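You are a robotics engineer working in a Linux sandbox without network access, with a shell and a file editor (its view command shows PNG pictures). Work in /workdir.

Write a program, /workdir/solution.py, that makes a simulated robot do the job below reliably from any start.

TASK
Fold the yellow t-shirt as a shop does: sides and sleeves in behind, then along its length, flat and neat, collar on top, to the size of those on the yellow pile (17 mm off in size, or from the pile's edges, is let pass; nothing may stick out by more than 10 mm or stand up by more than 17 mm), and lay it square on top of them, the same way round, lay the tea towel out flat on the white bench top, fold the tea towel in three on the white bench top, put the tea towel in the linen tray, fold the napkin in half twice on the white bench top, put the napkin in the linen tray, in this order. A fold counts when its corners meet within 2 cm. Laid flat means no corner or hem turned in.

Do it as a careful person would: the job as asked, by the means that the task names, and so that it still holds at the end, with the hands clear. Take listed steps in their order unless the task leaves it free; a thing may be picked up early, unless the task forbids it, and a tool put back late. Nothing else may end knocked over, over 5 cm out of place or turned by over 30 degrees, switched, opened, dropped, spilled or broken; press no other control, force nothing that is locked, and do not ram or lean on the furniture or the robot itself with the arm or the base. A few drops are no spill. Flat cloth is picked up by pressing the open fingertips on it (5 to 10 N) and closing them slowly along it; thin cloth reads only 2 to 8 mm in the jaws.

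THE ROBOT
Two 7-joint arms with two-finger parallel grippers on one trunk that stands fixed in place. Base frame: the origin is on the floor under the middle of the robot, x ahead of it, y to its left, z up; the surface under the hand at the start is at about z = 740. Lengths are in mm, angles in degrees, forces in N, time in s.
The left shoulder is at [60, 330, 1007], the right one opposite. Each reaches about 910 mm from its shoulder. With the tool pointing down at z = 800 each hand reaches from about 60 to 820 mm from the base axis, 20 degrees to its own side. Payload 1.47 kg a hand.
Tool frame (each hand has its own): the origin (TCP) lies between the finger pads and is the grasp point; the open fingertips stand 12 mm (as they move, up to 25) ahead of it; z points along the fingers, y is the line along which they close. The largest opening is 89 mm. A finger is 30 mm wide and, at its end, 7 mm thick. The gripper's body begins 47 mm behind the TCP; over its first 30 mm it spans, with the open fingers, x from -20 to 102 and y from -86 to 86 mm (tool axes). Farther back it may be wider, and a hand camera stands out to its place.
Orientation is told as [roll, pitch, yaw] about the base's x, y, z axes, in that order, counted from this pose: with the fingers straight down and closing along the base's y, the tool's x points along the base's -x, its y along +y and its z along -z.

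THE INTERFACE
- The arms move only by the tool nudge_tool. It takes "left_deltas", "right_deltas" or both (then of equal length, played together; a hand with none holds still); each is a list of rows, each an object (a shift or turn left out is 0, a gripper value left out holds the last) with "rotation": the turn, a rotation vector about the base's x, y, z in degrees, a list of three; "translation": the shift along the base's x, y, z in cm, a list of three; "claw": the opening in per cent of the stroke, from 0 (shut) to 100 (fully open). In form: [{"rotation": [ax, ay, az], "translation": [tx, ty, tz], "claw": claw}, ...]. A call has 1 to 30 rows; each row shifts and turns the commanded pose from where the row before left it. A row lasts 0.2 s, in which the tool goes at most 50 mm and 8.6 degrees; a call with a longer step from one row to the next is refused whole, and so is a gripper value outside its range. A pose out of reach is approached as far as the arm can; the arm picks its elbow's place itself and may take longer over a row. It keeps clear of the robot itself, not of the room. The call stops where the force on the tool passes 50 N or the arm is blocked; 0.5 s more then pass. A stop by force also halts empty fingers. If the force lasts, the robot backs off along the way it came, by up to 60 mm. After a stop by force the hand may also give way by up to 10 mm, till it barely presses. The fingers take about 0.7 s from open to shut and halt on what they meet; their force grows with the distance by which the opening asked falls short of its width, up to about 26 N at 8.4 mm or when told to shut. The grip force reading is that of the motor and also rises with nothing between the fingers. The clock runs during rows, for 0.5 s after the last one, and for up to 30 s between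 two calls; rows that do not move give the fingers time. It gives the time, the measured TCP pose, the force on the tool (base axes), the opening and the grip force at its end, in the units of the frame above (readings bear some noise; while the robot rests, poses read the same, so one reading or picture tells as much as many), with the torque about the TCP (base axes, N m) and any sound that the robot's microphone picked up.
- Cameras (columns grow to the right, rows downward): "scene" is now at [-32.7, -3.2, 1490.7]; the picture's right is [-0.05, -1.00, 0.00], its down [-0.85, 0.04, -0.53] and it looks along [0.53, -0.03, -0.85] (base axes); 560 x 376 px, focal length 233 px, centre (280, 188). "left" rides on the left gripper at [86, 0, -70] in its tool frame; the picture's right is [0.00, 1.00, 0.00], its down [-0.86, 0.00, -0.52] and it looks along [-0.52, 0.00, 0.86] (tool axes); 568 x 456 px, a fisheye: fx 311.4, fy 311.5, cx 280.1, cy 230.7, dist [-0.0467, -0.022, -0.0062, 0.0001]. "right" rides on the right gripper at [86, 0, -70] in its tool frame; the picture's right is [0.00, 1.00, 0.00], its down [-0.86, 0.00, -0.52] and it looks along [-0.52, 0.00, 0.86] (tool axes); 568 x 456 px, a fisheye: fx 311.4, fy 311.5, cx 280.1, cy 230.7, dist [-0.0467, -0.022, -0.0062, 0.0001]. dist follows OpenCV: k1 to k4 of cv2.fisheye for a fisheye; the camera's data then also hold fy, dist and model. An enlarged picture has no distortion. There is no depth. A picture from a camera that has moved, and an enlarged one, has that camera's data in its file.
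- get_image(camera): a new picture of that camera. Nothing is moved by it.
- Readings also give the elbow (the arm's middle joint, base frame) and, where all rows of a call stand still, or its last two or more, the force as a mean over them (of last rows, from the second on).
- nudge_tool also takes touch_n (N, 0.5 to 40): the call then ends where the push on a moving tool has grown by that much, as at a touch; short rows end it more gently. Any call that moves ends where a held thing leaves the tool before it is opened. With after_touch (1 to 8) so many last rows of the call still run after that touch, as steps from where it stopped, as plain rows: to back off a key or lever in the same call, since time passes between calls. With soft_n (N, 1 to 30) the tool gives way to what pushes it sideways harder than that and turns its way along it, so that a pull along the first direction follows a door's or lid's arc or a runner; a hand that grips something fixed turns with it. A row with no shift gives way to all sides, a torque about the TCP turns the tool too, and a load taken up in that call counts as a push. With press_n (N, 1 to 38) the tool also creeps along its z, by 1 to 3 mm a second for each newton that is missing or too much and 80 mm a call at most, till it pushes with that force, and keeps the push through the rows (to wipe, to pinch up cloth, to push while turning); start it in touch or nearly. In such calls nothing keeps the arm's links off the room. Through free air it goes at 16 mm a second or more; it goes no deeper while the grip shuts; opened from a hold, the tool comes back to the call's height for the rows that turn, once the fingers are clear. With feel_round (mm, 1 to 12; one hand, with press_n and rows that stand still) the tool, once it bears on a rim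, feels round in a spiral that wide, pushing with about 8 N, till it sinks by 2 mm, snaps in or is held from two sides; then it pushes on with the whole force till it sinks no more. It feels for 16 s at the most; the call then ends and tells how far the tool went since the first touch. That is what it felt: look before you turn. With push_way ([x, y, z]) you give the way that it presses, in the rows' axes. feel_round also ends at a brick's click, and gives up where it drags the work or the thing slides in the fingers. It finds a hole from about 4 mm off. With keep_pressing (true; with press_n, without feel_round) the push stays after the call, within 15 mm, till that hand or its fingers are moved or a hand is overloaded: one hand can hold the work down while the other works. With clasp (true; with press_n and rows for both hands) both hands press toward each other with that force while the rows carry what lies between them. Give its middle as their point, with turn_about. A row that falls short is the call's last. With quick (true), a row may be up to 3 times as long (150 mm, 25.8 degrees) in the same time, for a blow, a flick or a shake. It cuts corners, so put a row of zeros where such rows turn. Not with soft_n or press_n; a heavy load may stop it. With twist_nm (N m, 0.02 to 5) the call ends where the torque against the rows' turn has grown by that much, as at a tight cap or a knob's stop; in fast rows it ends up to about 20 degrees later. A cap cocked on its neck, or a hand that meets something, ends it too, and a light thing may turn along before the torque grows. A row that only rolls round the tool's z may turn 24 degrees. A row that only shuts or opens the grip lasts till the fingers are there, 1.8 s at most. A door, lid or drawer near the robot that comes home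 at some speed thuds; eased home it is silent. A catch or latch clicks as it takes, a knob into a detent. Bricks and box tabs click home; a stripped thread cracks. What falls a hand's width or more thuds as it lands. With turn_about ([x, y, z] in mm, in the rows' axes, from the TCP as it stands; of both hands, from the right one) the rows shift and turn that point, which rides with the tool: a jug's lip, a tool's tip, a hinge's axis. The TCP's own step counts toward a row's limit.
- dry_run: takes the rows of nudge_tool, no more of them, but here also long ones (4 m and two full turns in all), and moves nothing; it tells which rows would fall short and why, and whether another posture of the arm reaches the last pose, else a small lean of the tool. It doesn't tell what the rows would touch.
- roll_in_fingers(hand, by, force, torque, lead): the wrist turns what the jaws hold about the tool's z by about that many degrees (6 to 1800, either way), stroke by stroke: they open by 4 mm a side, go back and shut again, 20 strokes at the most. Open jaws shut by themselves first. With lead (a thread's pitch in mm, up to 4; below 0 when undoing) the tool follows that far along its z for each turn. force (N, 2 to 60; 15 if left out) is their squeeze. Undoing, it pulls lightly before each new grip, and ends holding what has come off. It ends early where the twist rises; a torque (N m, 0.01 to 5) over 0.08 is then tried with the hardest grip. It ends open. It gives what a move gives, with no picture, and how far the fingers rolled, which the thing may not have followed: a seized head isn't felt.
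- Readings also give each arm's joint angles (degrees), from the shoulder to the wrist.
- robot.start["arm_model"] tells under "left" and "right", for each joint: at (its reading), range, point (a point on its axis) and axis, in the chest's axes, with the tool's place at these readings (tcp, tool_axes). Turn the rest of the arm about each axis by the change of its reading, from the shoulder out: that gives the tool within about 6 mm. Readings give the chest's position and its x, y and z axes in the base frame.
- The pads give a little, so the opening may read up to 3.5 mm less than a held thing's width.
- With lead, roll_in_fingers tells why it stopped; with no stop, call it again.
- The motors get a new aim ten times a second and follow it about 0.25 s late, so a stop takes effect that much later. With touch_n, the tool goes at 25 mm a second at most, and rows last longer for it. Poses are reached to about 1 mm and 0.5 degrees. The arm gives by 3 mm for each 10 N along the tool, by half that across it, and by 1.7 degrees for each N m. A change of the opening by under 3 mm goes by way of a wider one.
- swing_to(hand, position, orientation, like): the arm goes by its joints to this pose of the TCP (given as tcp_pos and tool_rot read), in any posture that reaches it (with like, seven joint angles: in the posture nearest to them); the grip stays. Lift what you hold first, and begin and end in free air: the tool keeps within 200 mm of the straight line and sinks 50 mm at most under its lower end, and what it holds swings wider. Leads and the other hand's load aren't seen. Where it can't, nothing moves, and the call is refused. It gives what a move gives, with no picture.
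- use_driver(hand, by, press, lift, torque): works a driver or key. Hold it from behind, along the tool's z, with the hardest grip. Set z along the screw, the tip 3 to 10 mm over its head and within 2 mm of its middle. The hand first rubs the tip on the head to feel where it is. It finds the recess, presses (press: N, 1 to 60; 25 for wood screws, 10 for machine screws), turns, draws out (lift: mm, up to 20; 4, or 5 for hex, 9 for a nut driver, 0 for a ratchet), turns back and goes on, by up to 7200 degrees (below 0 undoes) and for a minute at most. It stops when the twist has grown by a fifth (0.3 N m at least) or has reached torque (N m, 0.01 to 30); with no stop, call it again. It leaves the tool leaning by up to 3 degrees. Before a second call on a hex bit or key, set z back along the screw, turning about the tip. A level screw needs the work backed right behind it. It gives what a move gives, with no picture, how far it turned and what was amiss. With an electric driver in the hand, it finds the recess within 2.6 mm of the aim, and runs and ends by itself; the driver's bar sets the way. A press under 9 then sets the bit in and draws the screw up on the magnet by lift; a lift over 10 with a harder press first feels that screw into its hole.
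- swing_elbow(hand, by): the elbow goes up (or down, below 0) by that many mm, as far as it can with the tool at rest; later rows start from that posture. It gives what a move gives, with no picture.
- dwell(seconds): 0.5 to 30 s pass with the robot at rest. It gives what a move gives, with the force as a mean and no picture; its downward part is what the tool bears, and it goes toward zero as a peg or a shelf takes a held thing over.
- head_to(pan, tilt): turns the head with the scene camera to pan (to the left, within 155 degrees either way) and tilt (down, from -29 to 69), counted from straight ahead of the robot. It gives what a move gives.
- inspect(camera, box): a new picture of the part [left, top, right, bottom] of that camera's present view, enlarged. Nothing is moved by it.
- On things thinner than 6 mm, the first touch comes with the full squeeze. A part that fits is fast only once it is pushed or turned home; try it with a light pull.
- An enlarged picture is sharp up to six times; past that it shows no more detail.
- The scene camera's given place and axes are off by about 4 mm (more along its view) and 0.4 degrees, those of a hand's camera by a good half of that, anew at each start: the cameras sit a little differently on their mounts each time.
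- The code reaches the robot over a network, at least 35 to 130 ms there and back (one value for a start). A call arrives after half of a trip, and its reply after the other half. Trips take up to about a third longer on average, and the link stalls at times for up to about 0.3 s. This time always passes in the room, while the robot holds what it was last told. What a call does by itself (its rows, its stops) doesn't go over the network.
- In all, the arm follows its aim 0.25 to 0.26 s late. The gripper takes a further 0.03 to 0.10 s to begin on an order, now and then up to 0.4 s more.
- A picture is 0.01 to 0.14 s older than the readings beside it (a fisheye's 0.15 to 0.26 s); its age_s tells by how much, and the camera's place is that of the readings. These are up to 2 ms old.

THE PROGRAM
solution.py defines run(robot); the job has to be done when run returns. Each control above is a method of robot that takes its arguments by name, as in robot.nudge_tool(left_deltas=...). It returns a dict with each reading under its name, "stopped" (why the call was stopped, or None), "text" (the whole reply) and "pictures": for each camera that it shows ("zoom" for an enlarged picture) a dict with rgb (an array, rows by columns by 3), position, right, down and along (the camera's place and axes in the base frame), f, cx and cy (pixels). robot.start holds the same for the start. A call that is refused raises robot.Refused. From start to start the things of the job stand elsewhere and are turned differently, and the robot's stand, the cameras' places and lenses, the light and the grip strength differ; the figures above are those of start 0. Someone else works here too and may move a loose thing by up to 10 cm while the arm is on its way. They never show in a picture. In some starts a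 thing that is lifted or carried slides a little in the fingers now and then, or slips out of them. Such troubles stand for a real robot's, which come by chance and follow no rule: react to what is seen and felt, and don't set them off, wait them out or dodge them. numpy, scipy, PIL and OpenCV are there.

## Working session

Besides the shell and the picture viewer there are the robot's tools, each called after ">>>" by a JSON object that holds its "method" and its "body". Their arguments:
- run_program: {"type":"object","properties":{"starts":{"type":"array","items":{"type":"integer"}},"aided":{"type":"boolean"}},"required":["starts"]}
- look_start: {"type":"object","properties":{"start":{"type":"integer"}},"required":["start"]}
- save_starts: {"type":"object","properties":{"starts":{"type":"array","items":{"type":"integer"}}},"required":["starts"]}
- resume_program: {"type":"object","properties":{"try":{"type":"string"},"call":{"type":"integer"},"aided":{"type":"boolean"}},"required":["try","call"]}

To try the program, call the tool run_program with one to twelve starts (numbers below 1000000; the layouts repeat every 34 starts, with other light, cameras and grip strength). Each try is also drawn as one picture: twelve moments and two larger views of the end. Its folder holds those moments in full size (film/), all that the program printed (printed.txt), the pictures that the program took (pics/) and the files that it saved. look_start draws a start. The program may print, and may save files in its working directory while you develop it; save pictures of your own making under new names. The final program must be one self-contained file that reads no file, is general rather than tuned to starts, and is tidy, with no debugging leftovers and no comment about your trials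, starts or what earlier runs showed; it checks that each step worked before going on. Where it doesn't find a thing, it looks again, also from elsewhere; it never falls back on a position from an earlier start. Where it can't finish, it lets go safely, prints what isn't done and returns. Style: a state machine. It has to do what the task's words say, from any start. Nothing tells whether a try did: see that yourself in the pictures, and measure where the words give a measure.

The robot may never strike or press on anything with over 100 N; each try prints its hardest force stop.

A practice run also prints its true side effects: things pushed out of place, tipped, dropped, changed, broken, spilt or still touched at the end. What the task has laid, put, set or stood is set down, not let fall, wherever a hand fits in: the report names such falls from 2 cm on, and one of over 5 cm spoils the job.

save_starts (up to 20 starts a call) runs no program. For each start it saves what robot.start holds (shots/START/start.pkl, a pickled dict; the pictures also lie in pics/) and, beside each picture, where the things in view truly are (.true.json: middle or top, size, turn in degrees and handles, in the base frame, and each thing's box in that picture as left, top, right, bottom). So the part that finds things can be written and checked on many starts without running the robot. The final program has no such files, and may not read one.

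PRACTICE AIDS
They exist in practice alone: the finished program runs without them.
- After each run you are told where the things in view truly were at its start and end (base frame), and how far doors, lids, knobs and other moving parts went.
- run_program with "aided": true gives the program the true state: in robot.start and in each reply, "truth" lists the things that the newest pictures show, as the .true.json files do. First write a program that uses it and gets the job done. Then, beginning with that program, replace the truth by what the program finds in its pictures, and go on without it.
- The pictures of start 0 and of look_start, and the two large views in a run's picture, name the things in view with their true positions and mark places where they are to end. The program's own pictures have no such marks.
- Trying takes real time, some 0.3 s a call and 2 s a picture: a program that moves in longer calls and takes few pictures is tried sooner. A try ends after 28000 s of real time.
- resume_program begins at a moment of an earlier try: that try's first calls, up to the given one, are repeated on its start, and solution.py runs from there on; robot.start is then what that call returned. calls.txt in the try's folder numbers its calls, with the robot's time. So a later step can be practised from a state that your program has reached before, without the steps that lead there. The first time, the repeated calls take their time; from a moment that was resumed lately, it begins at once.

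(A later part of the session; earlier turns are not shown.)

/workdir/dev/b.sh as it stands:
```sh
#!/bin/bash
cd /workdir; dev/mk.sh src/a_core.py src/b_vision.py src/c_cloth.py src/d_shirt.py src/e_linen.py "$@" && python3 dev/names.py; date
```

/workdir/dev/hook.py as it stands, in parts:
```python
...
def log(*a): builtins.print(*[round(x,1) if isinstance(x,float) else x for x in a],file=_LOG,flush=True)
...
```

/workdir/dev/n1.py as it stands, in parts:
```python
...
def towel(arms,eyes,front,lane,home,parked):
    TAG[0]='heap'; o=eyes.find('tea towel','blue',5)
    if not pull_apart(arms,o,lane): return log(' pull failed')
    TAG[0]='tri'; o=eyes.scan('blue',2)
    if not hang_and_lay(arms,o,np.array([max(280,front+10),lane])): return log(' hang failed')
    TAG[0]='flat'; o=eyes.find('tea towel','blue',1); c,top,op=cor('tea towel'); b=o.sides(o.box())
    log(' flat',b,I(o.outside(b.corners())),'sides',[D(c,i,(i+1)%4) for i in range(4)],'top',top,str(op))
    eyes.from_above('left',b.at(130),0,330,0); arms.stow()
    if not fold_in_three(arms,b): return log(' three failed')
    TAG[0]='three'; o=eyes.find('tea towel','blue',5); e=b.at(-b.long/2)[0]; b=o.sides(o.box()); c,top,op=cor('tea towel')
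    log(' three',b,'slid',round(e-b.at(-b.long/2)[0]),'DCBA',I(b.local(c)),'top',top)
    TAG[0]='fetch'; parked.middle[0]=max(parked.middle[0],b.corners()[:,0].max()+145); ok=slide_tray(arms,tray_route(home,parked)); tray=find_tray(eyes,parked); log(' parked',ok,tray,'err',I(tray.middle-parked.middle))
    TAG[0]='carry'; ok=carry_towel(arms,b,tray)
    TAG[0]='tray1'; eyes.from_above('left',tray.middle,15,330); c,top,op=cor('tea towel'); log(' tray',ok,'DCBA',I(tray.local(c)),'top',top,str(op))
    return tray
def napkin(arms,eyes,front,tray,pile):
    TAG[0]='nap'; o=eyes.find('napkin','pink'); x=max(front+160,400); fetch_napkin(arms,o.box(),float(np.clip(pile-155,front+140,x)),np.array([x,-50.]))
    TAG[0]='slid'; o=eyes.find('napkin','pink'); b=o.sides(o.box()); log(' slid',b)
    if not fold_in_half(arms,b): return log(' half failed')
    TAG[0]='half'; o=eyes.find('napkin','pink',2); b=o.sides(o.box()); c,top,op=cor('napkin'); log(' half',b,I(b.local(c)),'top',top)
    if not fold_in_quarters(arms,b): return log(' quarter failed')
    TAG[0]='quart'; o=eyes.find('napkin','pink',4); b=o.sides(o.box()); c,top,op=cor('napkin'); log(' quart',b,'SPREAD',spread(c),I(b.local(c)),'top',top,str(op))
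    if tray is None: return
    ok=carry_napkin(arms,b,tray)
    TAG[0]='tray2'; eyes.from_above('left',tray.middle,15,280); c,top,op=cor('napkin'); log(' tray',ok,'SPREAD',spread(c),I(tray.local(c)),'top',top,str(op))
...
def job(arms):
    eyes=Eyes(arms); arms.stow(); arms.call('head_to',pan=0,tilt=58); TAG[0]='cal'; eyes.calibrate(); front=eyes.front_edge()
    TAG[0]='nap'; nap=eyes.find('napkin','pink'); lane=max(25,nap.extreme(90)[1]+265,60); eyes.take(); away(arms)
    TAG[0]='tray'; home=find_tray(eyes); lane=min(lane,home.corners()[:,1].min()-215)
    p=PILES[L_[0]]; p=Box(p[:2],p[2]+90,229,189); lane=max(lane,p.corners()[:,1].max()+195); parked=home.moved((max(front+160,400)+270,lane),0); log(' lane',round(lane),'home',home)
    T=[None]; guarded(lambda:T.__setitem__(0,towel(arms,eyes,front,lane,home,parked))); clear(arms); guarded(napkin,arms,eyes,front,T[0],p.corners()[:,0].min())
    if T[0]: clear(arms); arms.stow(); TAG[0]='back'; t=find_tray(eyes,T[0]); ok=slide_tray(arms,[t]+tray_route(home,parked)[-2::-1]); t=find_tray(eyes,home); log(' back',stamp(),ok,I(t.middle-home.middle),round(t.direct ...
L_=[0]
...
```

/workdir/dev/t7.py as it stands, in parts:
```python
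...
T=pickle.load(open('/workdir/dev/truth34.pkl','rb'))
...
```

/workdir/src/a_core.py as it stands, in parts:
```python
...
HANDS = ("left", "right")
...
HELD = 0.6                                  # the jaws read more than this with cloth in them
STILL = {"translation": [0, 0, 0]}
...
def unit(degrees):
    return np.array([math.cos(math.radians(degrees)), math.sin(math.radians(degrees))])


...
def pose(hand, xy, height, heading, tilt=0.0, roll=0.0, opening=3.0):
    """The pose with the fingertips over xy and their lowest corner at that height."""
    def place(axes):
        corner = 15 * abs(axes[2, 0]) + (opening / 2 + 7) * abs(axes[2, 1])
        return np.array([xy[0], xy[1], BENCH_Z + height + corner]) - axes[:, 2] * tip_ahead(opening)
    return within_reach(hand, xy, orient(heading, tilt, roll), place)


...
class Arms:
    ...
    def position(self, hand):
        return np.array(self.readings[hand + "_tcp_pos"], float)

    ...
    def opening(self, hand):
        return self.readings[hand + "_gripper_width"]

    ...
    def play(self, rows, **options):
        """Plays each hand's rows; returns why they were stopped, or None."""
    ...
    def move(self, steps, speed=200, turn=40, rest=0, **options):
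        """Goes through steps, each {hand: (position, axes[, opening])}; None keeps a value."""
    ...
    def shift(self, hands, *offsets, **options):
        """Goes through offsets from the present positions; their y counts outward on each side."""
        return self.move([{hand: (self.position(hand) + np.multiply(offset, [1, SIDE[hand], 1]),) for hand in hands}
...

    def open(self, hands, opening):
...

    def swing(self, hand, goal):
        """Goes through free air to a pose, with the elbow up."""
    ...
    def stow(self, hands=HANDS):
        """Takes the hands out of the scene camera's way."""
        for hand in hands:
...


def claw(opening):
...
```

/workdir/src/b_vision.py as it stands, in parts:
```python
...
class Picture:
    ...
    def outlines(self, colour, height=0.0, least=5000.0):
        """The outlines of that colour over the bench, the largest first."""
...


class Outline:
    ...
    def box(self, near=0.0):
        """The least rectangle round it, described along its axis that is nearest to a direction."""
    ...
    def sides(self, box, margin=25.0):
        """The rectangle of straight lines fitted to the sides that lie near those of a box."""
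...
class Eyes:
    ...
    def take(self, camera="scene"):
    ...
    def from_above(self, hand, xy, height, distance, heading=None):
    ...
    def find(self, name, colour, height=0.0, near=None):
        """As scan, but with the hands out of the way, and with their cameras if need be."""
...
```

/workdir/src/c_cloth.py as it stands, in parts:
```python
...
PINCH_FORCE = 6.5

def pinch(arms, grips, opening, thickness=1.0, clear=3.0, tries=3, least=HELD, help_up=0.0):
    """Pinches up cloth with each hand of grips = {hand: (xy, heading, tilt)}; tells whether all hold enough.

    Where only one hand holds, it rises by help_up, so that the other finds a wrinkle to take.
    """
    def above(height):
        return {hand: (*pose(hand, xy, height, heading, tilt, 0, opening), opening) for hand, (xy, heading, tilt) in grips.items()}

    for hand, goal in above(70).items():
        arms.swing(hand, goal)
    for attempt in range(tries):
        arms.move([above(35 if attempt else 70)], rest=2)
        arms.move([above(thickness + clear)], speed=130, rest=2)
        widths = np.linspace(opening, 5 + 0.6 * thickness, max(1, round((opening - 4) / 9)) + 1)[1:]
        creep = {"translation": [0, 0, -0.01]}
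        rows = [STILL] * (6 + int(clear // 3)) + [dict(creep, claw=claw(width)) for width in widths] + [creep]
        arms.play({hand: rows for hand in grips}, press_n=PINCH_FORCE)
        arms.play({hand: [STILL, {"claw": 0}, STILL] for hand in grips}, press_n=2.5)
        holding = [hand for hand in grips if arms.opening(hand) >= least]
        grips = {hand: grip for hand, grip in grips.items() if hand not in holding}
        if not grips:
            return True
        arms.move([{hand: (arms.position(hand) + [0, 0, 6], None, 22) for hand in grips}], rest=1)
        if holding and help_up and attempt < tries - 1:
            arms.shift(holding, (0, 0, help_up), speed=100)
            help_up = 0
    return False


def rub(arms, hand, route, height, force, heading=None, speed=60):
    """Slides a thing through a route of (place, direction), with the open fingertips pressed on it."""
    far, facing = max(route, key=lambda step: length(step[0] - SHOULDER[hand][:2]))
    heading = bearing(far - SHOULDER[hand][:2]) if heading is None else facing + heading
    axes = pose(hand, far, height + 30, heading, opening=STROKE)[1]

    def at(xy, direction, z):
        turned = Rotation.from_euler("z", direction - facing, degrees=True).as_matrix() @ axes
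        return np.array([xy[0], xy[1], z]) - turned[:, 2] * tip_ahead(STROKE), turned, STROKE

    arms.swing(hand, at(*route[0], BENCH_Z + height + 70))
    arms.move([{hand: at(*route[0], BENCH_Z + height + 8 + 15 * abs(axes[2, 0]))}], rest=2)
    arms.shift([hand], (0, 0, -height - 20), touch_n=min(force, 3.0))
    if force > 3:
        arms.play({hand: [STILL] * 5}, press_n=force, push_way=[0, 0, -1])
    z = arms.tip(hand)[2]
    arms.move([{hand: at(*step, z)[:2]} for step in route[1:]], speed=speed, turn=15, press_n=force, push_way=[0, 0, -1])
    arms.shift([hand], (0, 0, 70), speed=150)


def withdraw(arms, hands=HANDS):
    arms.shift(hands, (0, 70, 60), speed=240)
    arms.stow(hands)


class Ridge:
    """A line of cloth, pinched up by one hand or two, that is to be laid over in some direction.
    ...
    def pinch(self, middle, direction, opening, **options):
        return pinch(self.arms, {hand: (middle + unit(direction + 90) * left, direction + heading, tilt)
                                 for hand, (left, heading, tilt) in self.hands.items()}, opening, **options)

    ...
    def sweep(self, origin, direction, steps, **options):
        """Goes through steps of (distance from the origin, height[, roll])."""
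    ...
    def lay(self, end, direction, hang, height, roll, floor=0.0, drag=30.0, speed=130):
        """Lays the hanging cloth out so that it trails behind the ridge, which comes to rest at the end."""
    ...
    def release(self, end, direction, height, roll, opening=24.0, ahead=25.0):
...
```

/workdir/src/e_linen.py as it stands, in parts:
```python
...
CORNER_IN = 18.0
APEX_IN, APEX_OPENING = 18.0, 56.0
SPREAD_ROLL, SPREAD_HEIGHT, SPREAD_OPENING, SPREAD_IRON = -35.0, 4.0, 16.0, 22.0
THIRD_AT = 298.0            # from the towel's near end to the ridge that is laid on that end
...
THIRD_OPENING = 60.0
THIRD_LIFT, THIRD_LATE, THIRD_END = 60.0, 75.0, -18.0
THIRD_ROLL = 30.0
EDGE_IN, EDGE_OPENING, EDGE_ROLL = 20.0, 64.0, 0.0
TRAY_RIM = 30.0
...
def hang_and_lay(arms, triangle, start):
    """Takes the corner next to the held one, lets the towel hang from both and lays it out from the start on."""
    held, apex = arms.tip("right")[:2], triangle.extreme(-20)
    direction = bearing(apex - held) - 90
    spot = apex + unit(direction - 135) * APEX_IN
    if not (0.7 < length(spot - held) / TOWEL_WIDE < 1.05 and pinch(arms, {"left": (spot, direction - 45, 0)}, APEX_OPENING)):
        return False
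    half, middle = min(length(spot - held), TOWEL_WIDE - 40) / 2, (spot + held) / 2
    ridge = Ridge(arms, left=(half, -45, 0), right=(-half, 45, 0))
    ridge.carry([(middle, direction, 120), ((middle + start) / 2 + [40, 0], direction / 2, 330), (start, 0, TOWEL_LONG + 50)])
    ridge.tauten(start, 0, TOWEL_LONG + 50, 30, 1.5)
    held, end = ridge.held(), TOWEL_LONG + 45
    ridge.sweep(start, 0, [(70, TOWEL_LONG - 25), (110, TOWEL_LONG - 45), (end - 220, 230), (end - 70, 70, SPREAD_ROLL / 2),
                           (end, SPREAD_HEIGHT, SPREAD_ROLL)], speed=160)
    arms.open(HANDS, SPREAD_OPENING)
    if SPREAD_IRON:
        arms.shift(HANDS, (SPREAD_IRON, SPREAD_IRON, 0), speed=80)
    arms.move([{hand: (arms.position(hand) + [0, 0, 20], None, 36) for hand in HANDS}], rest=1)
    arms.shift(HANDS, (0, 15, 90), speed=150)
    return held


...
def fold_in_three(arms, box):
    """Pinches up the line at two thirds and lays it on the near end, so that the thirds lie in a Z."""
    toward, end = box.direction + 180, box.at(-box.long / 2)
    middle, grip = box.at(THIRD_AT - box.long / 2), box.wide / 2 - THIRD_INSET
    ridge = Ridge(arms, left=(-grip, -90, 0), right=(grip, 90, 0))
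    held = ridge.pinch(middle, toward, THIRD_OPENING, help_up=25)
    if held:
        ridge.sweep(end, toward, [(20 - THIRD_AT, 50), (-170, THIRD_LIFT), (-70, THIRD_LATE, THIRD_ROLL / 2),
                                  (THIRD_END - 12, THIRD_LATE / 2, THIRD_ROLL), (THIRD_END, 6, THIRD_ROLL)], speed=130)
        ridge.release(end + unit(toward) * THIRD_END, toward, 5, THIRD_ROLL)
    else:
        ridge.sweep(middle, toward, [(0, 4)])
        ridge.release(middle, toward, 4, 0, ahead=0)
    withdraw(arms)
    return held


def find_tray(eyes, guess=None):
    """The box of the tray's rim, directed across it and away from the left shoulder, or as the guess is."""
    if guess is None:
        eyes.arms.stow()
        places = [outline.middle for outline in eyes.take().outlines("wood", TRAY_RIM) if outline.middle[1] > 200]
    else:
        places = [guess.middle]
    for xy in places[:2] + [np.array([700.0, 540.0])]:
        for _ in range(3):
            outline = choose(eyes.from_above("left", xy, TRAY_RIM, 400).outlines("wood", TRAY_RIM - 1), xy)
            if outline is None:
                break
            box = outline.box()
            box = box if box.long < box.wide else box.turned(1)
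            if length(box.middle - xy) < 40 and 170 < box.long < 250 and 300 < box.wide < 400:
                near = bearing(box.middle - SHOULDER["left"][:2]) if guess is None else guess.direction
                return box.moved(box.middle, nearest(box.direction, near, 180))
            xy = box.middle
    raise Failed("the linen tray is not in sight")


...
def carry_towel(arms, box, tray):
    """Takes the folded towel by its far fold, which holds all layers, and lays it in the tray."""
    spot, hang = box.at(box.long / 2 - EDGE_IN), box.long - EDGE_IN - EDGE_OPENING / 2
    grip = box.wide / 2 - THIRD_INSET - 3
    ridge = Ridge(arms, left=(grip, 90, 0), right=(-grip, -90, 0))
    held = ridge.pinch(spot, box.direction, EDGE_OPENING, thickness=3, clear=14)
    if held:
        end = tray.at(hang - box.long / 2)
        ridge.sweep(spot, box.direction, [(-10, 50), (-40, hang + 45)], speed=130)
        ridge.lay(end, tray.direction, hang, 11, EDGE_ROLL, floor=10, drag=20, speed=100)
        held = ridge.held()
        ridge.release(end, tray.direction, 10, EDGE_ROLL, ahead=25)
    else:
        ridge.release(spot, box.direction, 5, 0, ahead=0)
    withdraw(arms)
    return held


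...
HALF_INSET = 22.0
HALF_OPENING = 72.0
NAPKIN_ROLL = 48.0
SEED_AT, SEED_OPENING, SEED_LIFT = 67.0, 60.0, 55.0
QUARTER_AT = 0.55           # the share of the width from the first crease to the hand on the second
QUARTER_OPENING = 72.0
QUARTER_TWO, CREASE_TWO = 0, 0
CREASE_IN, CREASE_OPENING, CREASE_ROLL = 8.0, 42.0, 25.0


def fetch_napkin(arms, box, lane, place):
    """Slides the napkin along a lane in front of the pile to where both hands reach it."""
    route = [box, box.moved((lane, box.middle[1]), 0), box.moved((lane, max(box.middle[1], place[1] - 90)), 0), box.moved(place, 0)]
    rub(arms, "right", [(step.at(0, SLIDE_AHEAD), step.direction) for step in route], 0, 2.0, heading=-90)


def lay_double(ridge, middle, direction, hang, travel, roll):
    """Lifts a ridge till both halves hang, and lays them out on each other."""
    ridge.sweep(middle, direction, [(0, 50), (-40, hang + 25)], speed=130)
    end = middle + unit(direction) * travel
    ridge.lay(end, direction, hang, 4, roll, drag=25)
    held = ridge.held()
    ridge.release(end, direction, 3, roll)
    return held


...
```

View /workdir/view/a.png

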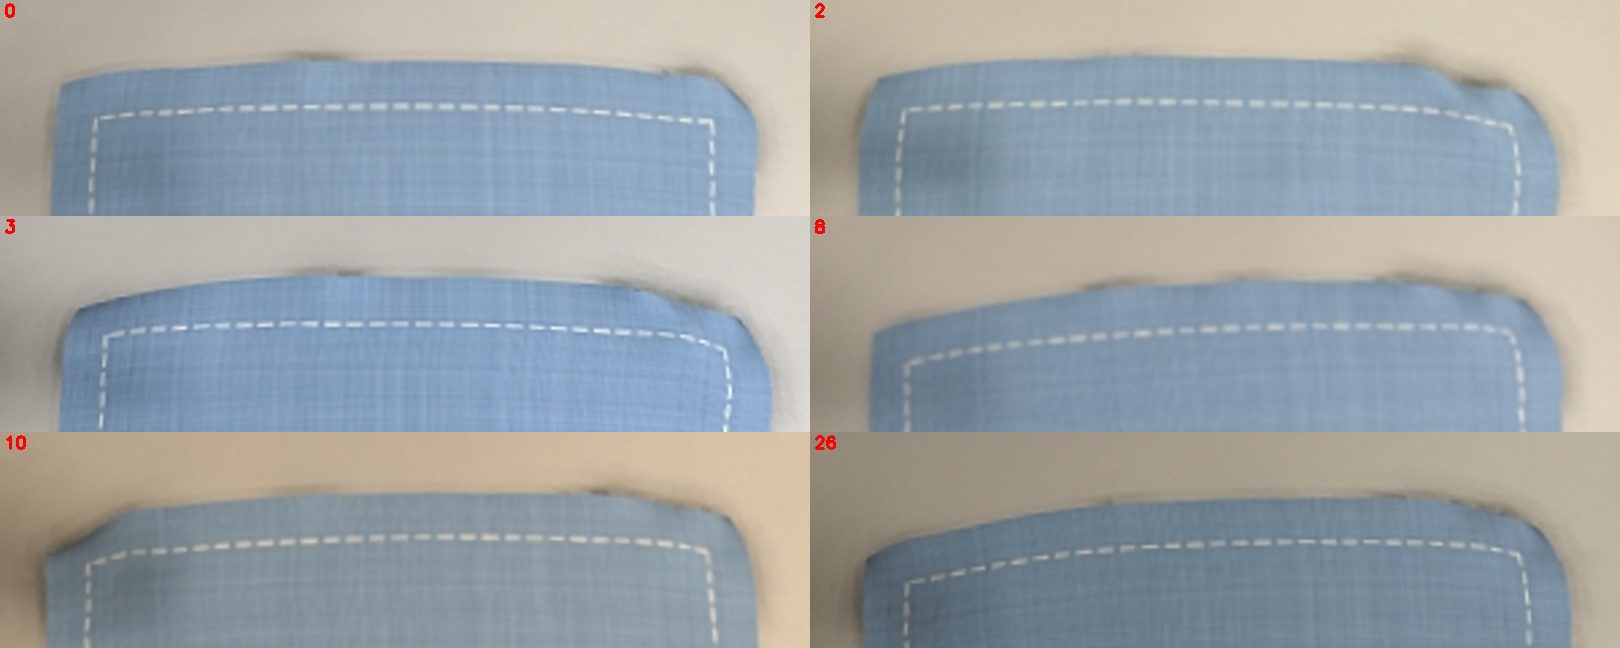

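```bash
cd /workdir && cat src/b_vision.py
```

```text
# ---------------------------------------------------------------- pictures

# Hue range (degrees) and least saturation in the plane of log(red/green) and log(green/blue).
COLOURS = {
    "yellow": (62, 100, 0.25),
    "wood": (33, 62, 0.2),
    "pink": (-50, 15, 0.11),
    "blue": (-165, -105, 0.15),
    "red": (-5, 35, 0.5),
    "purple": (-110, -45, 0.25),
}


class Picture:
    """A camera picture that knows where its pixels lie in the room."""

    def __init__(self, data, error=np.zeros(6)):
        self.data = data
        self.rgb = np.asarray(data["rgb"])
        self.position = np.asarray(data["position"], float) + error[:3]
        self.axes = Rotation.from_rotvec(error[3:], degrees=True).as_matrix() @ np.column_stack(
            [data["right"], data["down"], data["along"]])
        self.focal = np.array([data["f"], data.get("fy", data["f"])])
        self.centre = np.array([data["cx"], data["cy"]]) - 0.5
        self.angles = np.linspace(0, 1.15, 200)
        self.radii = np.tan(self.angles)
        if data.get("model") == "fisheye":
            self.radii = self.angles * np.polyval([*data["dist"][::-1], 1], self.angles ** 2)

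    def pixels(self, xy, height=0.0):
        xy = np.asarray(xy, float)
        sight = (np.concatenate([xy, np.full_like(xy[..., :1], BENCH_Z + height)], -1) - self.position) @ self.axes
        aside = np.linalg.norm(sight[..., :2], axis=-1, keepdims=True) + 1e-9
        radius = np.interp(np.arctan2(aside, sight[..., 2:]), self.angles, self.radii)
        return self.centre + self.focal * sight[..., :2] / aside * radius

    def places(self, pixels, height=0.0):
        """Where the rays through pixels meet the level plane at that height."""
        flat = (np.asarray(pixels, float) - self.centre) / self.focal
        radius = np.linalg.norm(flat, axis=-1, keepdims=True) + 1e-9
        angle = np.interp(radius, self.radii, self.angles)
        rays = np.concatenate([flat / radius * np.sin(angle), np.cos(angle)], -1) @ self.axes.T
        return self.position[:2] + rays[..., :2] * (BENCH_Z + height - self.position[2]) / np.minimum(rays[..., 2:], -0.05)

    def hide(self, box):
        """Blacks out a patch of the bench."""
        self.rgb = cv2.fillPoly(self.rgb.copy(), [self.pixels(box.rim()).round().astype(np.int32)], (0, 0, 0))

    def mask(self, colour):
        level = np.log(cv2.GaussianBlur(self.rgb.astype(np.float32), (0, 0), 0.8) + 8)
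        tint = level[..., :2] - level[..., 1:]
        white = (np.abs(tint).max(2) < 0.3) & (self.rgb.max(2) < 250) & (self.rgb.min(2) > 70)
        if white.any():
            tint -= np.median(tint[white], axis=0)
        low, high, saturation = COLOURS[colour]
        hue = np.degrees(np.arctan2(tint[..., 1], tint[..., 0]))
        found = (hue > low) & (hue < high) & (np.linalg.norm(tint, axis=2) > saturation) & (self.rgb.max(2) > 30)
        found = cv2.medianBlur(found.astype(np.uint8), 3)
        return cv2.morphologyEx(found, cv2.MORPH_CLOSE, np.ones((5, 5), np.uint8)) if self.focal[0] > 400 else found

    def outlines(self, colour, height=0.0, least=5000.0):
        """The outlines of that colour over the bench, the largest first."""
        contours, _ = cv2.findContours(self.mask(colour), cv2.RETR_EXTERNAL, cv2.CHAIN_APPROX_NONE)
        shapes = [Outline(self.places(contour[:, 0], height)) for contour in contours if len(contour) > 20]
        shapes = [shape for shape in shapes if shape.area > least and 150 < shape.middle[0] < 1100 and abs(shape.middle[1]) < 850]
        return sorted(shapes, key=lambda shape: -shape.area)


class Outline:
    """A closed outline on a level plane."""

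    def __init__(self, points):
        self.points = np.asarray(points, np.float32)
        moments = cv2.moments(self.points)
        self.area = moments["m00"]
        self.middle = np.array([moments["m10"], moments["m01"]]) / max(self.area, 1e-6)

    def outside(self, points):
        """How far the points lie outside it."""
        return -np.array([cv2.pointPolygonTest(self.points, (float(x), float(y)), True) for x, y in points])

    def extreme(self, direction):
        """Its farthest point that way."""
        return self.points[np.argmax(self.points @ unit(direction))].astype(float)

    def box(self, near=0.0):
        """The least rectangle round it, described along its axis that is nearest to a direction."""
        direction = nearest(cv2.minAreaRect(self.points)[2], near, 90)
        return self.extent(direction)

    def extent(self, direction):
        axes = np.column_stack([unit(direction), unit(direction + 90)])
        local = self.points @ axes
        return Box(axes @ (local.min(0) + local.max(0)) / 2, direction, *np.ptp(local, axis=0))

    def edge(self, box, margin=20.0):
        """The box turned and shifted so that its near end lies along the outline's straight edge there."""
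        for _ in range(3):
            local = box.local(self.points)
            own = local[(np.abs(local[:, 0] + box.long / 2) < margin) & (np.abs(local[:, 1]) < 0.4 * box.wide)]
            if len(own) < 10:
                break
            dx, dy, x, y = cv2.fitLine(own[:, ::-1].astype(np.float32), cv2.DIST_HUBER, 1.5, 0.01, 0.01).ravel()
            end, direction = box.at(y - x * dy / dx), box.direction - math.degrees(math.atan(dy / dx))
            box = Box(end + unit(direction) * box.long / 2, direction, box.long, box.wide)
        return box

    def span(self, box, start, stop):
        """The mean offsets of its right and left edge from the box's axis, over a stretch along it."""
        local = box.local(self.points)
        local = local[(local[:, 0] > start) & (local[:, 0] < stop)]
        middle = (local[:, 1].min() + local[:, 1].max()) / 2
        return float(np.median(local[local[:, 1] < middle, 1])), float(np.median(local[local[:, 1] > middle, 1]))

    def sides(self, box, margin=25.0):
        """The rectangle of straight lines fitted to the sides that lie near those of a box."""
        for _ in range(3):
            local, slopes, weights, offsets = box.local(self.points), [], [], []
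            for axis, sign in ((0, -1), (0, 1), (1, -1), (1, 1)):
                half = np.array([box.long, box.wide]) / 2
                own = local[(np.abs(local[:, axis] - sign * half[axis]) < margin) & (np.abs(local[:, 1 - axis]) < 0.8 * half[1 - axis])]
                if len(own) < 10:
                    return box
                dx, dy, x, y = cv2.fitLine(own[:, [1 - axis, axis]].astype(np.float32), cv2.DIST_HUBER, 1.5, 0.01, 0.01).ravel()
                slopes.append(math.degrees(math.atan(dy / dx)) * (1 if axis else -1))
                weights.append(half[1 - axis] ** 2)
                offsets.append(y - x * dy / dx)
            box = Box(box.at(sum(offsets[:2]) / 2, sum(offsets[2:]) / 2), box.direction + np.average(slopes, weights=weights),
                      offsets[1] - offsets[0], offsets[3] - offsets[2])
        return box


class Box:
    """A rectangle: long along its direction, wide across it."""

    def __init__(self, middle, direction, long, wide):
        self.middle, self.direction, self.long, self.wide = np.asarray(middle, float), float(direction), float(long), float(wide)

    def at(self, along, left=0.0):
        return self.middle + unit(self.direction) * along + unit(self.direction + 90) * left

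    def local(self, points):
        return (np.asarray(points) - self.middle) @ np.column_stack([unit(self.direction), unit(self.direction + 90)])

    def corners(self):
        """Near left, near right, far right, far left."""
        return np.array([self.at(along * self.long / 2, left * self.wide / 2) for along, left in ((-1, 1), (-1, -1), (1, -1), (1, 1))])

    def moved(self, middle, direction=None):
        return Box(middle, self.direction if direction is None else direction, self.long, self.wide)

    def grown(self, margin):
        return Box(self.middle, self.direction, self.long + 2 * margin, self.wide + 2 * margin)

    def toward(self, other, share):
        return self.moved(self.middle + (other.middle - self.middle) * share, self.direction + (other.direction - self.direction) * share)

    def rim(self, step=12.0):
        corners = self.corners()
        return np.concatenate([np.linspace(start, stop, math.ceil(length(stop - start) / step), endpoint=False)
                               for start, stop in zip(corners, np.roll(corners, -1, axis=0))])

    def turned(self, quarters):
        size = (self.wide, self.long) if quarters % 2 else (self.long, self.wide)
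        return Box(self.middle, nearest(self.direction + 90 * quarters), *size)


def scene_error(pairs):
    """The scene camera's shift and turn that make its outlines agree with those of the hand cameras.

    Each pair is (scene picture, its outline, the hand cameras' outlines of the same flat thing).
    """
    samples = [(picture, picture.pixels(outline.points[::max(1, len(outline.points) // 80)]), others)
               for picture, outline, others in pairs]
    steps = np.diag([0.5, 0.5, 0.5, 0.03, 0.03, 0.03])

    def misfit(error, limit):
        gaps = [np.mean([other.outside(Picture(picture.data, error).places(pixels)) for other in others], axis=0)
                for picture, pixels, others in samples]
        return np.r_[np.tanh(np.concatenate(gaps) / limit) * limit / 4, error / [4, 4, 6, 0.4, 0.4, 0.4]]

    def slopes(error, limit):
        here = misfit(error, limit)
        return np.column_stack([(misfit(error + step, limit) - here) / step.sum() for step in steps])

    error = np.zeros(6)
    for limit in (18, 3):
        error = least_squares(misfit, error + 0.01, slopes, x_scale=steps.sum(0) * 3, max_nfev=8, args=(limit,)).x
    return error


class Eyes:
    """Takes pictures and finds things in them."""

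    def __init__(self, arms):
        self.arms = arms
        self.error = np.zeros(6)
        self.last = None

    def take(self, camera="scene"):
        data = self.arms.call("get_image", camera=camera)["pictures"][camera]
        self.last = Picture(data, self.error) if camera == "scene" else Picture(data)
        return self.last

    def enlarge(self, picture, points, height, camera="scene"):
        """A new picture of the part of a view that holds these points."""
        pixels = picture.pixels(points, height)
        size = picture.rgb.shape[1::-1]
        low, high = np.clip(pixels.min(0), 0, np.subtract(size, 20)), np.clip(pixels.max(0), 20, size)
        data = self.arms.call("inspect", camera=camera, box=[int(edge) for edge in (*low, *high)])["pictures"]["zoom"]
        self.last = Picture(data, self.error) if camera == "scene" else Picture(data)
        return self.last

    def from_above(self, hand, xy, height, distance, heading=None):
        heading = bearing(xy - SHOULDER[hand][:2]) if heading is None else heading
        self.arms.swing(hand, viewpoint(hand, xy, height, heading, distance))
        if self.arms.opening(hand) < 80:
            self.arms.open([hand], STROKE)
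        return self.take(hand)

    def scan(self, colour, height=0.0, near=None):
        """The scene camera's outline of the largest thing of that colour, or of the one nearest to a place."""
        scene = self.take()
        rough = choose(scene.outlines(colour, height), near)
        if rough is None:
            return None
        return choose(self.enlarge(scene, rough.extent(0).grown(25).corners(), height).outlines(colour, height), rough.middle)

    def find(self, name, colour, height=0.0, near=None):
        """As scan, but with the hands out of the way, and with their cameras if need be."""
        self.arms.stow()
        outline = self.scan(colour, height, near)
        if outline is not None:
            return outline
        for hand, xy in (("left", (480, 0)), ("left", (600, 450)), ("right", (550, -400))):
            rough = choose(self.from_above(hand, np.array(xy), height, 450).outlines(colour, height), near)
            if rough is not None:
                rough = choose(self.from_above(hand, rough.middle, height, 450).outlines(colour, height), rough.middle)
            self.arms.stow()
            if rough is not None:
                return rough
        raise Failed(f"the {name} is not in sight")

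    def calibrate(self):
        """Corrects the scene camera by what the hand cameras see of the flat shirt and napkin."""
        pairs = []
        for name, colour, hand, headings, distance in (("t-shirt", "yellow", "left", (70, -110), 480),
                                                       ("napkin", "pink", "right", (90, -90), 400)):
            outline = self.find(name, colour)
            picture = self.last
            others = [choose(self.from_above(hand, outline.middle, 0, distance, heading).outlines(colour), outline.middle)
                      for heading in headings]
            others = [other for other in others if other is not None and length(other.middle - outline.middle) < 40]
            if others and picture.position[2] > 1400:
                pairs.append((picture, outline, others))
        if pairs:
            self.error = scene_error(pairs)

    def front_edge(self):
        """The x at which the bench top begins."""
        self.arms.stow()
        scene = self.take()
        xs = np.arange(430.0, 100.0, -2)
        pixels = scene.pixels(np.stack(np.meshgrid(xs, np.linspace(-90, 90, 13)), -1)).astype(np.float32)
        red = np.median(cv2.remap(scene.rgb[..., 0], pixels[..., 0], pixels[..., 1], cv2.INTER_LINEAR), axis=0)
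        return float(xs[np.argmax(red < 0.6 * np.median(red[:50]))] + 5)


def choose(outlines, near=None):
    """The first outline, or the one nearest to a place."""
    if near is not None:
        outlines = sorted((outline for outline in outlines if length(outline.middle - near) < 250),
                          key=lambda outline: length(outline.middle - near))
    return outlines[0] if outlines else None
```

```bash
cd /workdir && python3 - <<'E'
import re
p='src/c_cloth.py'; s=open(p).read()
old=s[s.index('def pinch(arms'):s.index('def rub(')]
new='''def pinch(arms, grips, opening, thickness=1.0, clear=3.0, tries=3, least=HELD, help_up=0.0, pace=9.0, drop=0.0):
    """Pinches up cloth with each hand of grips = {hand: (xy, heading, tilt[, side])}; tells whether all hold enough.

    The jaws close by pace a row. At the edge of a stack, the finger on that side (1 is the right) stays
    lower by drop. Where only one hand holds, it rises by help_up, so that the other finds a wrinkle to take.
    """
    def at(hand, height, width):
        xy, heading, tilt, side = (*grips[hand], 0)[:4]
        return pose(hand, xy, height, heading, tilt, side * math.degrees(math.asin(drop / max(width + 7, 20))), opening)

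    def above(height):
        return {hand: (*at(hand, height, opening), opening) for hand in grips}

    def closing(hand):
        widths = np.linspace(opening, 5 + 0.6 * thickness, max(1, int((opening - 5 - thickness) / pace + 0.4)) + 1)
        poses = [at(hand, 0, width) for width in widths]
        return [{"translation": [*(after[0] - before[0])[:2] / 10, -0.01], "claw": claw(width),
                 "rotation": Rotation.from_matrix(after[1] @ before[1].T).as_rotvec(degrees=True).tolist()}
                for before, after, width in zip(poses, poses[1:], widths[1:])]

    for hand, goal in above(70).items():
        arms.swing(hand, goal)
    for attempt in range(tries):
        arms.move([above(35 if attempt else 70)], rest=2)
        arms.move([above(thickness + clear)], speed=130, rest=2)
        arms.play({hand: [STILL] * (6 + int(clear // 3)) + closing(hand) + [{"translation": [0, 0, -0.01]}] for hand in grips},
                  press_n=PINCH_FORCE)
        arms.play({hand: [STILL, {"claw": 0}, STILL] for hand in grips}, press_n=2.5)
        holding = [hand for hand in grips if arms.opening(hand) >= least]
        grips = {hand: grip for hand, grip in grips.items() if hand not in holding}
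        if not grips:
            return True
        arms.move([{hand: (arms.position(hand) + [0, 0, 6], None, 22) for hand in grips}], rest=1)
        if holding and help_up and attempt < tries - 1:
            arms.shift(holding, (0, 0, help_up), speed=100)
            help_up = 0
    return False


'''
s=s.replace(old,new)
s=s.replace('''(middle + unit(direction + 90) * left, direction + heading, tilt)
                                 for''','''(middle + unit(direction + 90) * left, direction + heading, tilt, np.sign(heading))
                                 for''')
s=s.replace('''def withdraw(arms, hands=HANDS):
    arms.shift(hands, (0, 70, 60), speed=240)''','''def withdraw(arms, hands=HANDS, apart=70):
    arms.shift(hands, (0, apart, 60), speed=240)''')
open(p,'w').write(s)

p='src/b_vision.py'; s=open(p).read()
s=s.replace('''        """The outlines of that colour over the bench, the largest first."""
        contours, _ = cv2.findContours(self.mask(colour), cv2.RETR_EXTERNAL''','''        """The outlines of that colour (or of several, as "wood blue") over the bench, the largest first."""
        masks = [self.mask(part) for part in colour.split()]
        mask = masks[0] if len(masks) == 1 else cv2.morphologyEx(np.max(masks, axis=0), cv2.MORPH_CLOSE, np.ones((9, 9), np.uint8))
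        contours, _ = cv2.findContours(mask, cv2.RETR_EXTERNAL''')
open(p,'w').write(s)

p='src/e_linen.py'; s=open(p).read()
s=s.replace("APEX_IN, APEX_OPENING = 18.0, 56.0","APEX_IN, APEX_OPENING = 14.0, 50.0")
s=s.replace("SPREAD_ROLL, SPREAD_HEIGHT, SPREAD_OPENING, SPREAD_IRON = -35.0, 4.0, 16.0, 22.0","SPREAD_ROLL, SPREAD_HEIGHT, SPREAD_OPENING = -12.0, 22.0, 40.0")
s=s.replace('''    if SPREAD_IRON:
        arms.shift(HANDS, (SPREAD_IRON, SPREAD_IRON, 0), speed=80)
    arms.move([{hand: (arms.position(hand) + [0, 0, 20], None, 36) for hand in HANDS}], rest=1)
    arms.shift(HANDS, (0, 15, 90), speed=150)
''','''    arms.shift(HANDS, (0, 0, 20), (0, 15, 100), speed=130)
''')
s=s.replace("THIRD_LATE, THIRD_END = 60.0, 75.0, -18.0","THIRD_LATE, THIRD_END = 60.0, 88.0, -18.0")
s=s.replace("EDGE_IN, EDGE_OPENING, EDGE_ROLL = 20.0, 64.0, 0.0","EDGE_IN, EDGE_OPENING, EDGE_ROLL, EDGE_DROP, EDGE_TILT, EDGE_PACE = 20.0, 64.0, 0.0, 3.5, 0.0, 4.5")
s=s.replace('''        ridge.release(middle, toward, 4, 0, ahead=0)
    withdraw(arms)
    return held


def find_tray(eyes, guess=None):''','''        ridge.release(middle, toward, 4, 0, ahead=0)
    withdraw(arms, apart=0)
    return held


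def find_tray(eyes, guess=None, colours="wood"):''')
s=s.replace('''400).outlines("wood", TRAY_RIM - 1)''','''400).outlines(colours, TRAY_RIM - 1)''')
s=s.replace('''    ridge = Ridge(arms, left=(grip, 90, 0), right=(-grip, -90, 0))
    held = ridge.pinch(spot, box.direction, EDGE_OPENING, thickness=3, clear=14)
    if held:
        end = tray.at(hang - box.long / 2)''','''    ridge = Ridge(arms, left=(grip, 90, EDGE_TILT), right=(-grip, -90, EDGE_TILT))
    held = ridge.pinch(spot, box.direction, EDGE_OPENING, thickness=2, clear=10, pace=EDGE_PACE, drop=EDGE_DROP)
    if held:
        end = tray.at(hang + 20 - box.long / 2)''')
a=s.index('NAPKIN_ROLL = 48.0'); b=s.index('def fetch_napkin')
s=s[:a]+'''NAPKIN_ROLL = 48.0
NAPKIN_TILT, NAPKIN_PACE = 14.0, 3.5
QUARTER_AT = 35.0           # from the first crease to the hand on the second
QUARTER_OPENING, QUARTER_TILT, QUARTER_DRAG, QUARTER_ROLL = 64.0, 14.0, 70.0, 45.0
CREASE_IN, CREASE_OPENING, CREASE_ROLL, CREASE_DROP, CREASE_DRAG = 10.0, 44.0, 30.0, 2.5, 40.0


'''+s[b:]
a=s.index('def lay_double'); 
s=s[:a]+'''def lay_double(ridge, middle, direction, end, toward, hang, roll, drag):
    """Lifts a ridge till both halves hang free, and lays them out on each other."""
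    ridge.sweep(middle, direction, [(0, 50), (-20, hang + 45)], speed=130)
    ridge.lay(end, toward, hang, 4, roll, drag=drag)
    held = ridge.held()
    ridge.release(end, toward, 3, roll)
    return held


def fold_in_half(arms, box):
    """Folds the napkin so that the crease lies on the left."""
    grip, direction = box.long / 2 - HALF_INSET, box.direction + 90
    ridge = Ridge(arms, left=(grip, -90, NAPKIN_TILT), right=(-grip, -90, NAPKIN_TILT))
    held = ridge.pinch(box.middle, direction, HALF_OPENING, help_up=35, pace=NAPKIN_PACE)
    if held:
        held = lay_double(ridge, box.middle, direction, box.at(0, 100), direction, (box.wide - HALF_OPENING) / 2 + 6, NAPKIN_ROLL, 35)
    else:
        ridge.sweep(box.middle, direction, [(0, 4)])
        ridge.release(box.middle, direction, 4, 0, ahead=0)
    withdraw(arms)
    return held


def fold_in_quarters(arms, box):
    """Folds the halved napkin across and turns it, so that the second crease lies on the left."""
    spot, direction = box.at(0, box.wide / 2 - QUARTER_AT), box.direction + 180
    ridge = Ridge(arms, left=(0, -90, QUARTER_TILT))
    hang = math.hypot((box.long - QUARTER_OPENING) / 2, box.wide - QUARTER_AT) + 5
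    held = ridge.pinch(spot, direction, QUARTER_OPENING, thickness=2, clear=8, pace=NAPKIN_PACE)
    ridge = Ridge(arms, left=(0, -90, 0))
    held = held and lay_double(ridge, spot, direction, box.at(15, 90), 90, hang, QUARTER_ROLL, QUARTER_DRAG)
    withdraw(arms, ["left"])
    return held


def carry_napkin(arms, box, tray):
    """Takes the folded napkin by its second crease, which holds all layers, and lays it on the towel."""
    spot, hang = box.at(box.long / 2 - CREASE_IN), box.long
    ridge = Ridge(arms, left=(0, -90, 0))
    held = ridge.pinch(spot, box.direction, CREASE_OPENING, thickness=2, clear=14, pace=NAPKIN_PACE, drop=CREASE_DROP)
    if held:
        toward, end = tray.direction + 90, tray.at(0, 45)
        ridge.sweep(spot, box.direction, [(10, 50), (30, hang + 70)], speed=130)
        ridge.lay(end, toward, hang, 19, CREASE_ROLL, floor=12, drag=CREASE_DRAG, speed=100)
        held = ridge.held()
        ridge.release(end, toward, 18, CREASE_ROLL, ahead=15)
    else:
        ridge.release(spot, box.direction, 5, 0, ahead=0)
    withdraw(arms, ["left"])
    return held
'''
open(p,'w').write(s)

p='dev/n1.py'; s=open(p).read()
s=s.replace("eyes.from_above('left',b.at(130),0,330,0); arms.stow()\n","pass\n")
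s=s.replace("TAG[0]='quart'; o=eyes.find('napkin','pink',4); b=o.sides(o.box());","TAG[0]='quart'; o=eyes.find('napkin','pink',4); b=o.sides(o.box(90));")
s=s.replace("t=find_tray(eyes,T[0]);","t=find_tray(eyes,T[0],'wood blue pink');").replace("t=find_tray(eyes,home); log(' back'","t=find_tray(eyes,home,'wood blue pink'); log(' back'")
open(p,'w').write(s)
E
cat > dev/var.py <<'E'
VARIANTS={0:dict(),
 2:dict(EDGE_DROP=2.5,QUARTER_AT=28,CREASE_DROP=0,HALF_OPENING=60),
 3:dict(EDGE_DROP=5,QUARTER_AT=45,QUARTER_DRAG=110,CREASE_IN=4,CREASE_OPENING=36),
 5:dict(EDGE_DROP=7,QUARTER_AT=55,QUARTER_TILT=-14,HALF_OPENING=50),
 8:dict(EDGE_IN=12,EDGE_OPENING=48,QUARTER_AT=35,QUARTER_OPENING=48,CREASE_IN=16,CREASE_OPENING=56),
 10:dict(EDGE_IN=12,EDGE_OPENING=48,EDGE_DROP=5,QUARTER_AT=28,QUARTER_TILT=0,QUARTER_DRAG=40,HALF_OPENING=60),
 11:dict(EDGE_TILT=-12,QUARTER_AT=45,QUARTER_TILT=-14,QUARTER_OPENING=78,CREASE_DROP=4),
 12:dict(EDGE_TILT=-12,EDGE_DROP=5,QUARTER_AT=20,QUARTER_DRAG=110,NAPKIN_TILT=22,HALF_OPENING=60),
 15:dict(EDGE_IN=28,EDGE_OPENING=80,QUARTER_AT=55,QUARTER_OPENING=78,CREASE_DRAG=80),
 17:dict(EDGE_IN=10,EDGE_OPENING=64,QUARTER_AT=35,QUARTER_ROLL=25,NAPKIN_TILT=8,CREASE_ROLL=10),
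 26:dict(EDGE_IN=6,EDGE_OPENING=36,QUARTER_AT=40,QUARTER_TILT=25,HALF_OPENING=50,NAPKIN_TILT=22,CREASE_ROLL=45),
 29:dict(EDGE_IN=28,EDGE_OPENING=80,EDGE_DROP=5,EDGE_PACE=9,QUARTER_AT=40,QUARTER_OPENING=48,QUARTER_TILT=-14,CREASE_IN=0,CREASE_OPENING=40)}
E
dev/b.sh dev/hook.py dev/n1.py dev/var.py; cat dev/t7.py; sed -n 1,70p dev/mock.py
```

```text
built
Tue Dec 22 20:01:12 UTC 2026
import sys,pickle; sys.path.insert(0,'/workdir/dev')
from mock import Mock
exec(''.join(open(f'/workdir/src/{n}.py').read() for n in('a_core','b_vision','c_cloth','d_shirt','e_linen')))
T=pickle.load(open('/workdir/dev/truth34.pkl','rb'))
for L in range(34):
    m=Mock(globals()); a=Arms(m); t=T[L]['tray']; c=np.array(t['top'][:2]); front=T[L]['white bench top']['top'][0]-370
    home=Box(c,nearest(t['yaw']+90,bearing(c-SHOULDER['left'][:2]),180),210,350); lane=60; x=max(front+160,400); tray=home.moved((x+270,lane),0)
    r=tray_route(home,tray); tilts=[]; _c=m.chk
    m.chk=lambda:(_c(),tilts.append(math.degrees(math.acos(min(1,-m.R['left'][2,2])))))
    slide_tray(a,r); slide_tray(a,r[::-1]); by=T[L]['white bench top']['top'][1]
    cs=np.concatenate([p.toward(q,s).corners() for p,q in zip(r,r[1:]) for s in np.linspace(0,1,6)])
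    if max(tilts)>0.5 or cs[:,0].max()>max(home.corners()[:,0].max()+1,front+730): print(L,'tilt',round(max(tilts)),'back',front+740-cs[:,0].max().round(),'left',by+810-cs[:,1].max().round())
    if L not in (0,31): continue
    cs=np.array(T[L]['tea towel']['own_corners'])[:,:2]; cs[1]+=20; s=max(280,front+10)
    pull_apart(a,Outline(cs),lane); h=a.tip('right')[:2]; hang_and_lay(a,Outline([h,h+[220,170],h+[0,480]]),np.array([s,lane])); a.stow()
    fold_in_three(a,Box((s+305,lane),0,435,290)); carry_towel(a,Box((s+175,lane),0,145,290),tray); a.stow(); k=m.clock
    for QUARTER_TWO in (0,38):
        CREASE_TWO=QUARTER_TWO
        fetch_napkin(a,Box(T[L]['napkin']['centre'][:2],10,270,270),x-30,np.array([x,-50])); a.stow(); fold_in_half(a,Box((x,-50),0,270,270)); fold_in_quarters(a,Box((x,-10),0,270,135))
        carry_napkin(a,Box((x-30,-10),0,135,135),tray)
# kinematic stand-in for the robot: checks row limits, reach, J7 and the hands' distance
import numpy as np
from scipy.spatial.transform import Rotation as R
class Mock:
    class Refused(Exception): pass
    def __init__(s,G,width=7):
        s.G=G; s.width=width; s.clock=0; s.warned=set()
        s.p={h:np.array([470.,500*G['SIDE'][h],1030]) for h in G['HANDS']}; s.R={h:G['orient'](0) for h in s.p}; s.w={h:89. for h in s.p}; s.start=s.rd()
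    def rd(s):
        r=dict(clock=s.clock,stopped=None,text='')
        for h in s.p: r[h+'_tcp_pos']=s.p[h].tolist(); r[h+'_tool_rot']=s.G['roll_pitch_yaw'](s.R[h]).tolist(); r[h+'_gripper_width']=s.w[h]; r[h+'_ft_force']=[0,0,0]
        return r
    def warn(s,*a):
        import inspect
        k=(a[0],[f.function for f in inspect.stack() if f.function not in('warn','chk','nudge_tool','swing_to','call','play','move','carry','sweep','shift','swing')][0])
        if k not in s.warned: s.warned.add(k); print('   !',k[1],*a)
    def chk(s):
        for h in s.p:
            d=s.G['wrist_distance'](h,s.p[h],s.R[h])
            if d>645: s.warn('reach',h,s.p[h].round(),round(d))
            wr=s.G['bearing'](s.p[h]-s.R[h][:,2]*150-s.G['SHOULDER'][h]); j=(s.G['SIDE'][h]*(s.G['roll_pitch_yaw'](s.R[h])[2]-wr))%360-180
            if abs(j)>160: s.warn('j7',h,s.p[h].round(),round(j))
            if np.linalg.norm((s.p[h]-s.R[h][:,2]*200-s.G['SHOULDER'][h])[:2])<230: s.warn('near',h,s.p[h].round())
    def swing_to(s,hand,position,orientation,like=None):
        s.p[hand]=np.array(position); s.R[hand]=R.from_euler('xyz',orientation,degrees=True).as_matrix()@s.G['orient'](180); s.clock+=2.5; s.chk(); return s.rd()
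    def nudge_tool(s,**k):
        rows={h:k[h+'_deltas'] for h in s.p if h+'_deltas' in k}; n={len(v) for v in rows.values()}; assert len(n)==1 and 1<=min(n)<=30
        for i in range(min(n)):
            for h,v in rows.items():
                t=np.array(v[i].get('translation',[0,0,0]))*10.; a=np.array(v[i].get('rotation',[0,0,0]),float)
                assert np.linalg.norm(t)<=50.01 and np.linalg.norm(a)<=8.6,(t,a)
                s.p[h]=s.p[h]+t; s.R[h]=R.from_rotvec(a,degrees=True).as_matrix()@s.R[h]
                if 'claw' in v[i]: s.w[h]=max(v[i]['claw']*.89,s.width if v[i]['claw']==0 else 0)
            s.clock+=.2; s.chk()
        s.clock+=.5; return s.rd()
    def head_to(s,**k): return s.rd()
    def dwell(s,**k): return s.rd()
```

```bash
cd /workdir && sed -i 's|max(1, int((opening - 5 - thickness) / pace + 0.4))|max(1, round((opening - 4) / pace))|' src/c_cloth.py && sed -i 's/for QUARTER_TWO in (0,38):/for QUARTER_TWO in (0,):/; s/carry_napkin(a,Box((x-30,-10),0,135,135),tray)/carry_napkin(a,Box((x,40),90,115,115),tray)/' dev/t7.py && python3 dev/t7.py && dev/b.sh dev/hook.py dev/n1.py dev/var.py
```

```text
   ! <lambda> near left [281.  38. 796.]
   ! <lambda> j7 left [632. 296. 778.] 162
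built
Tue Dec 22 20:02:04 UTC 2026
```

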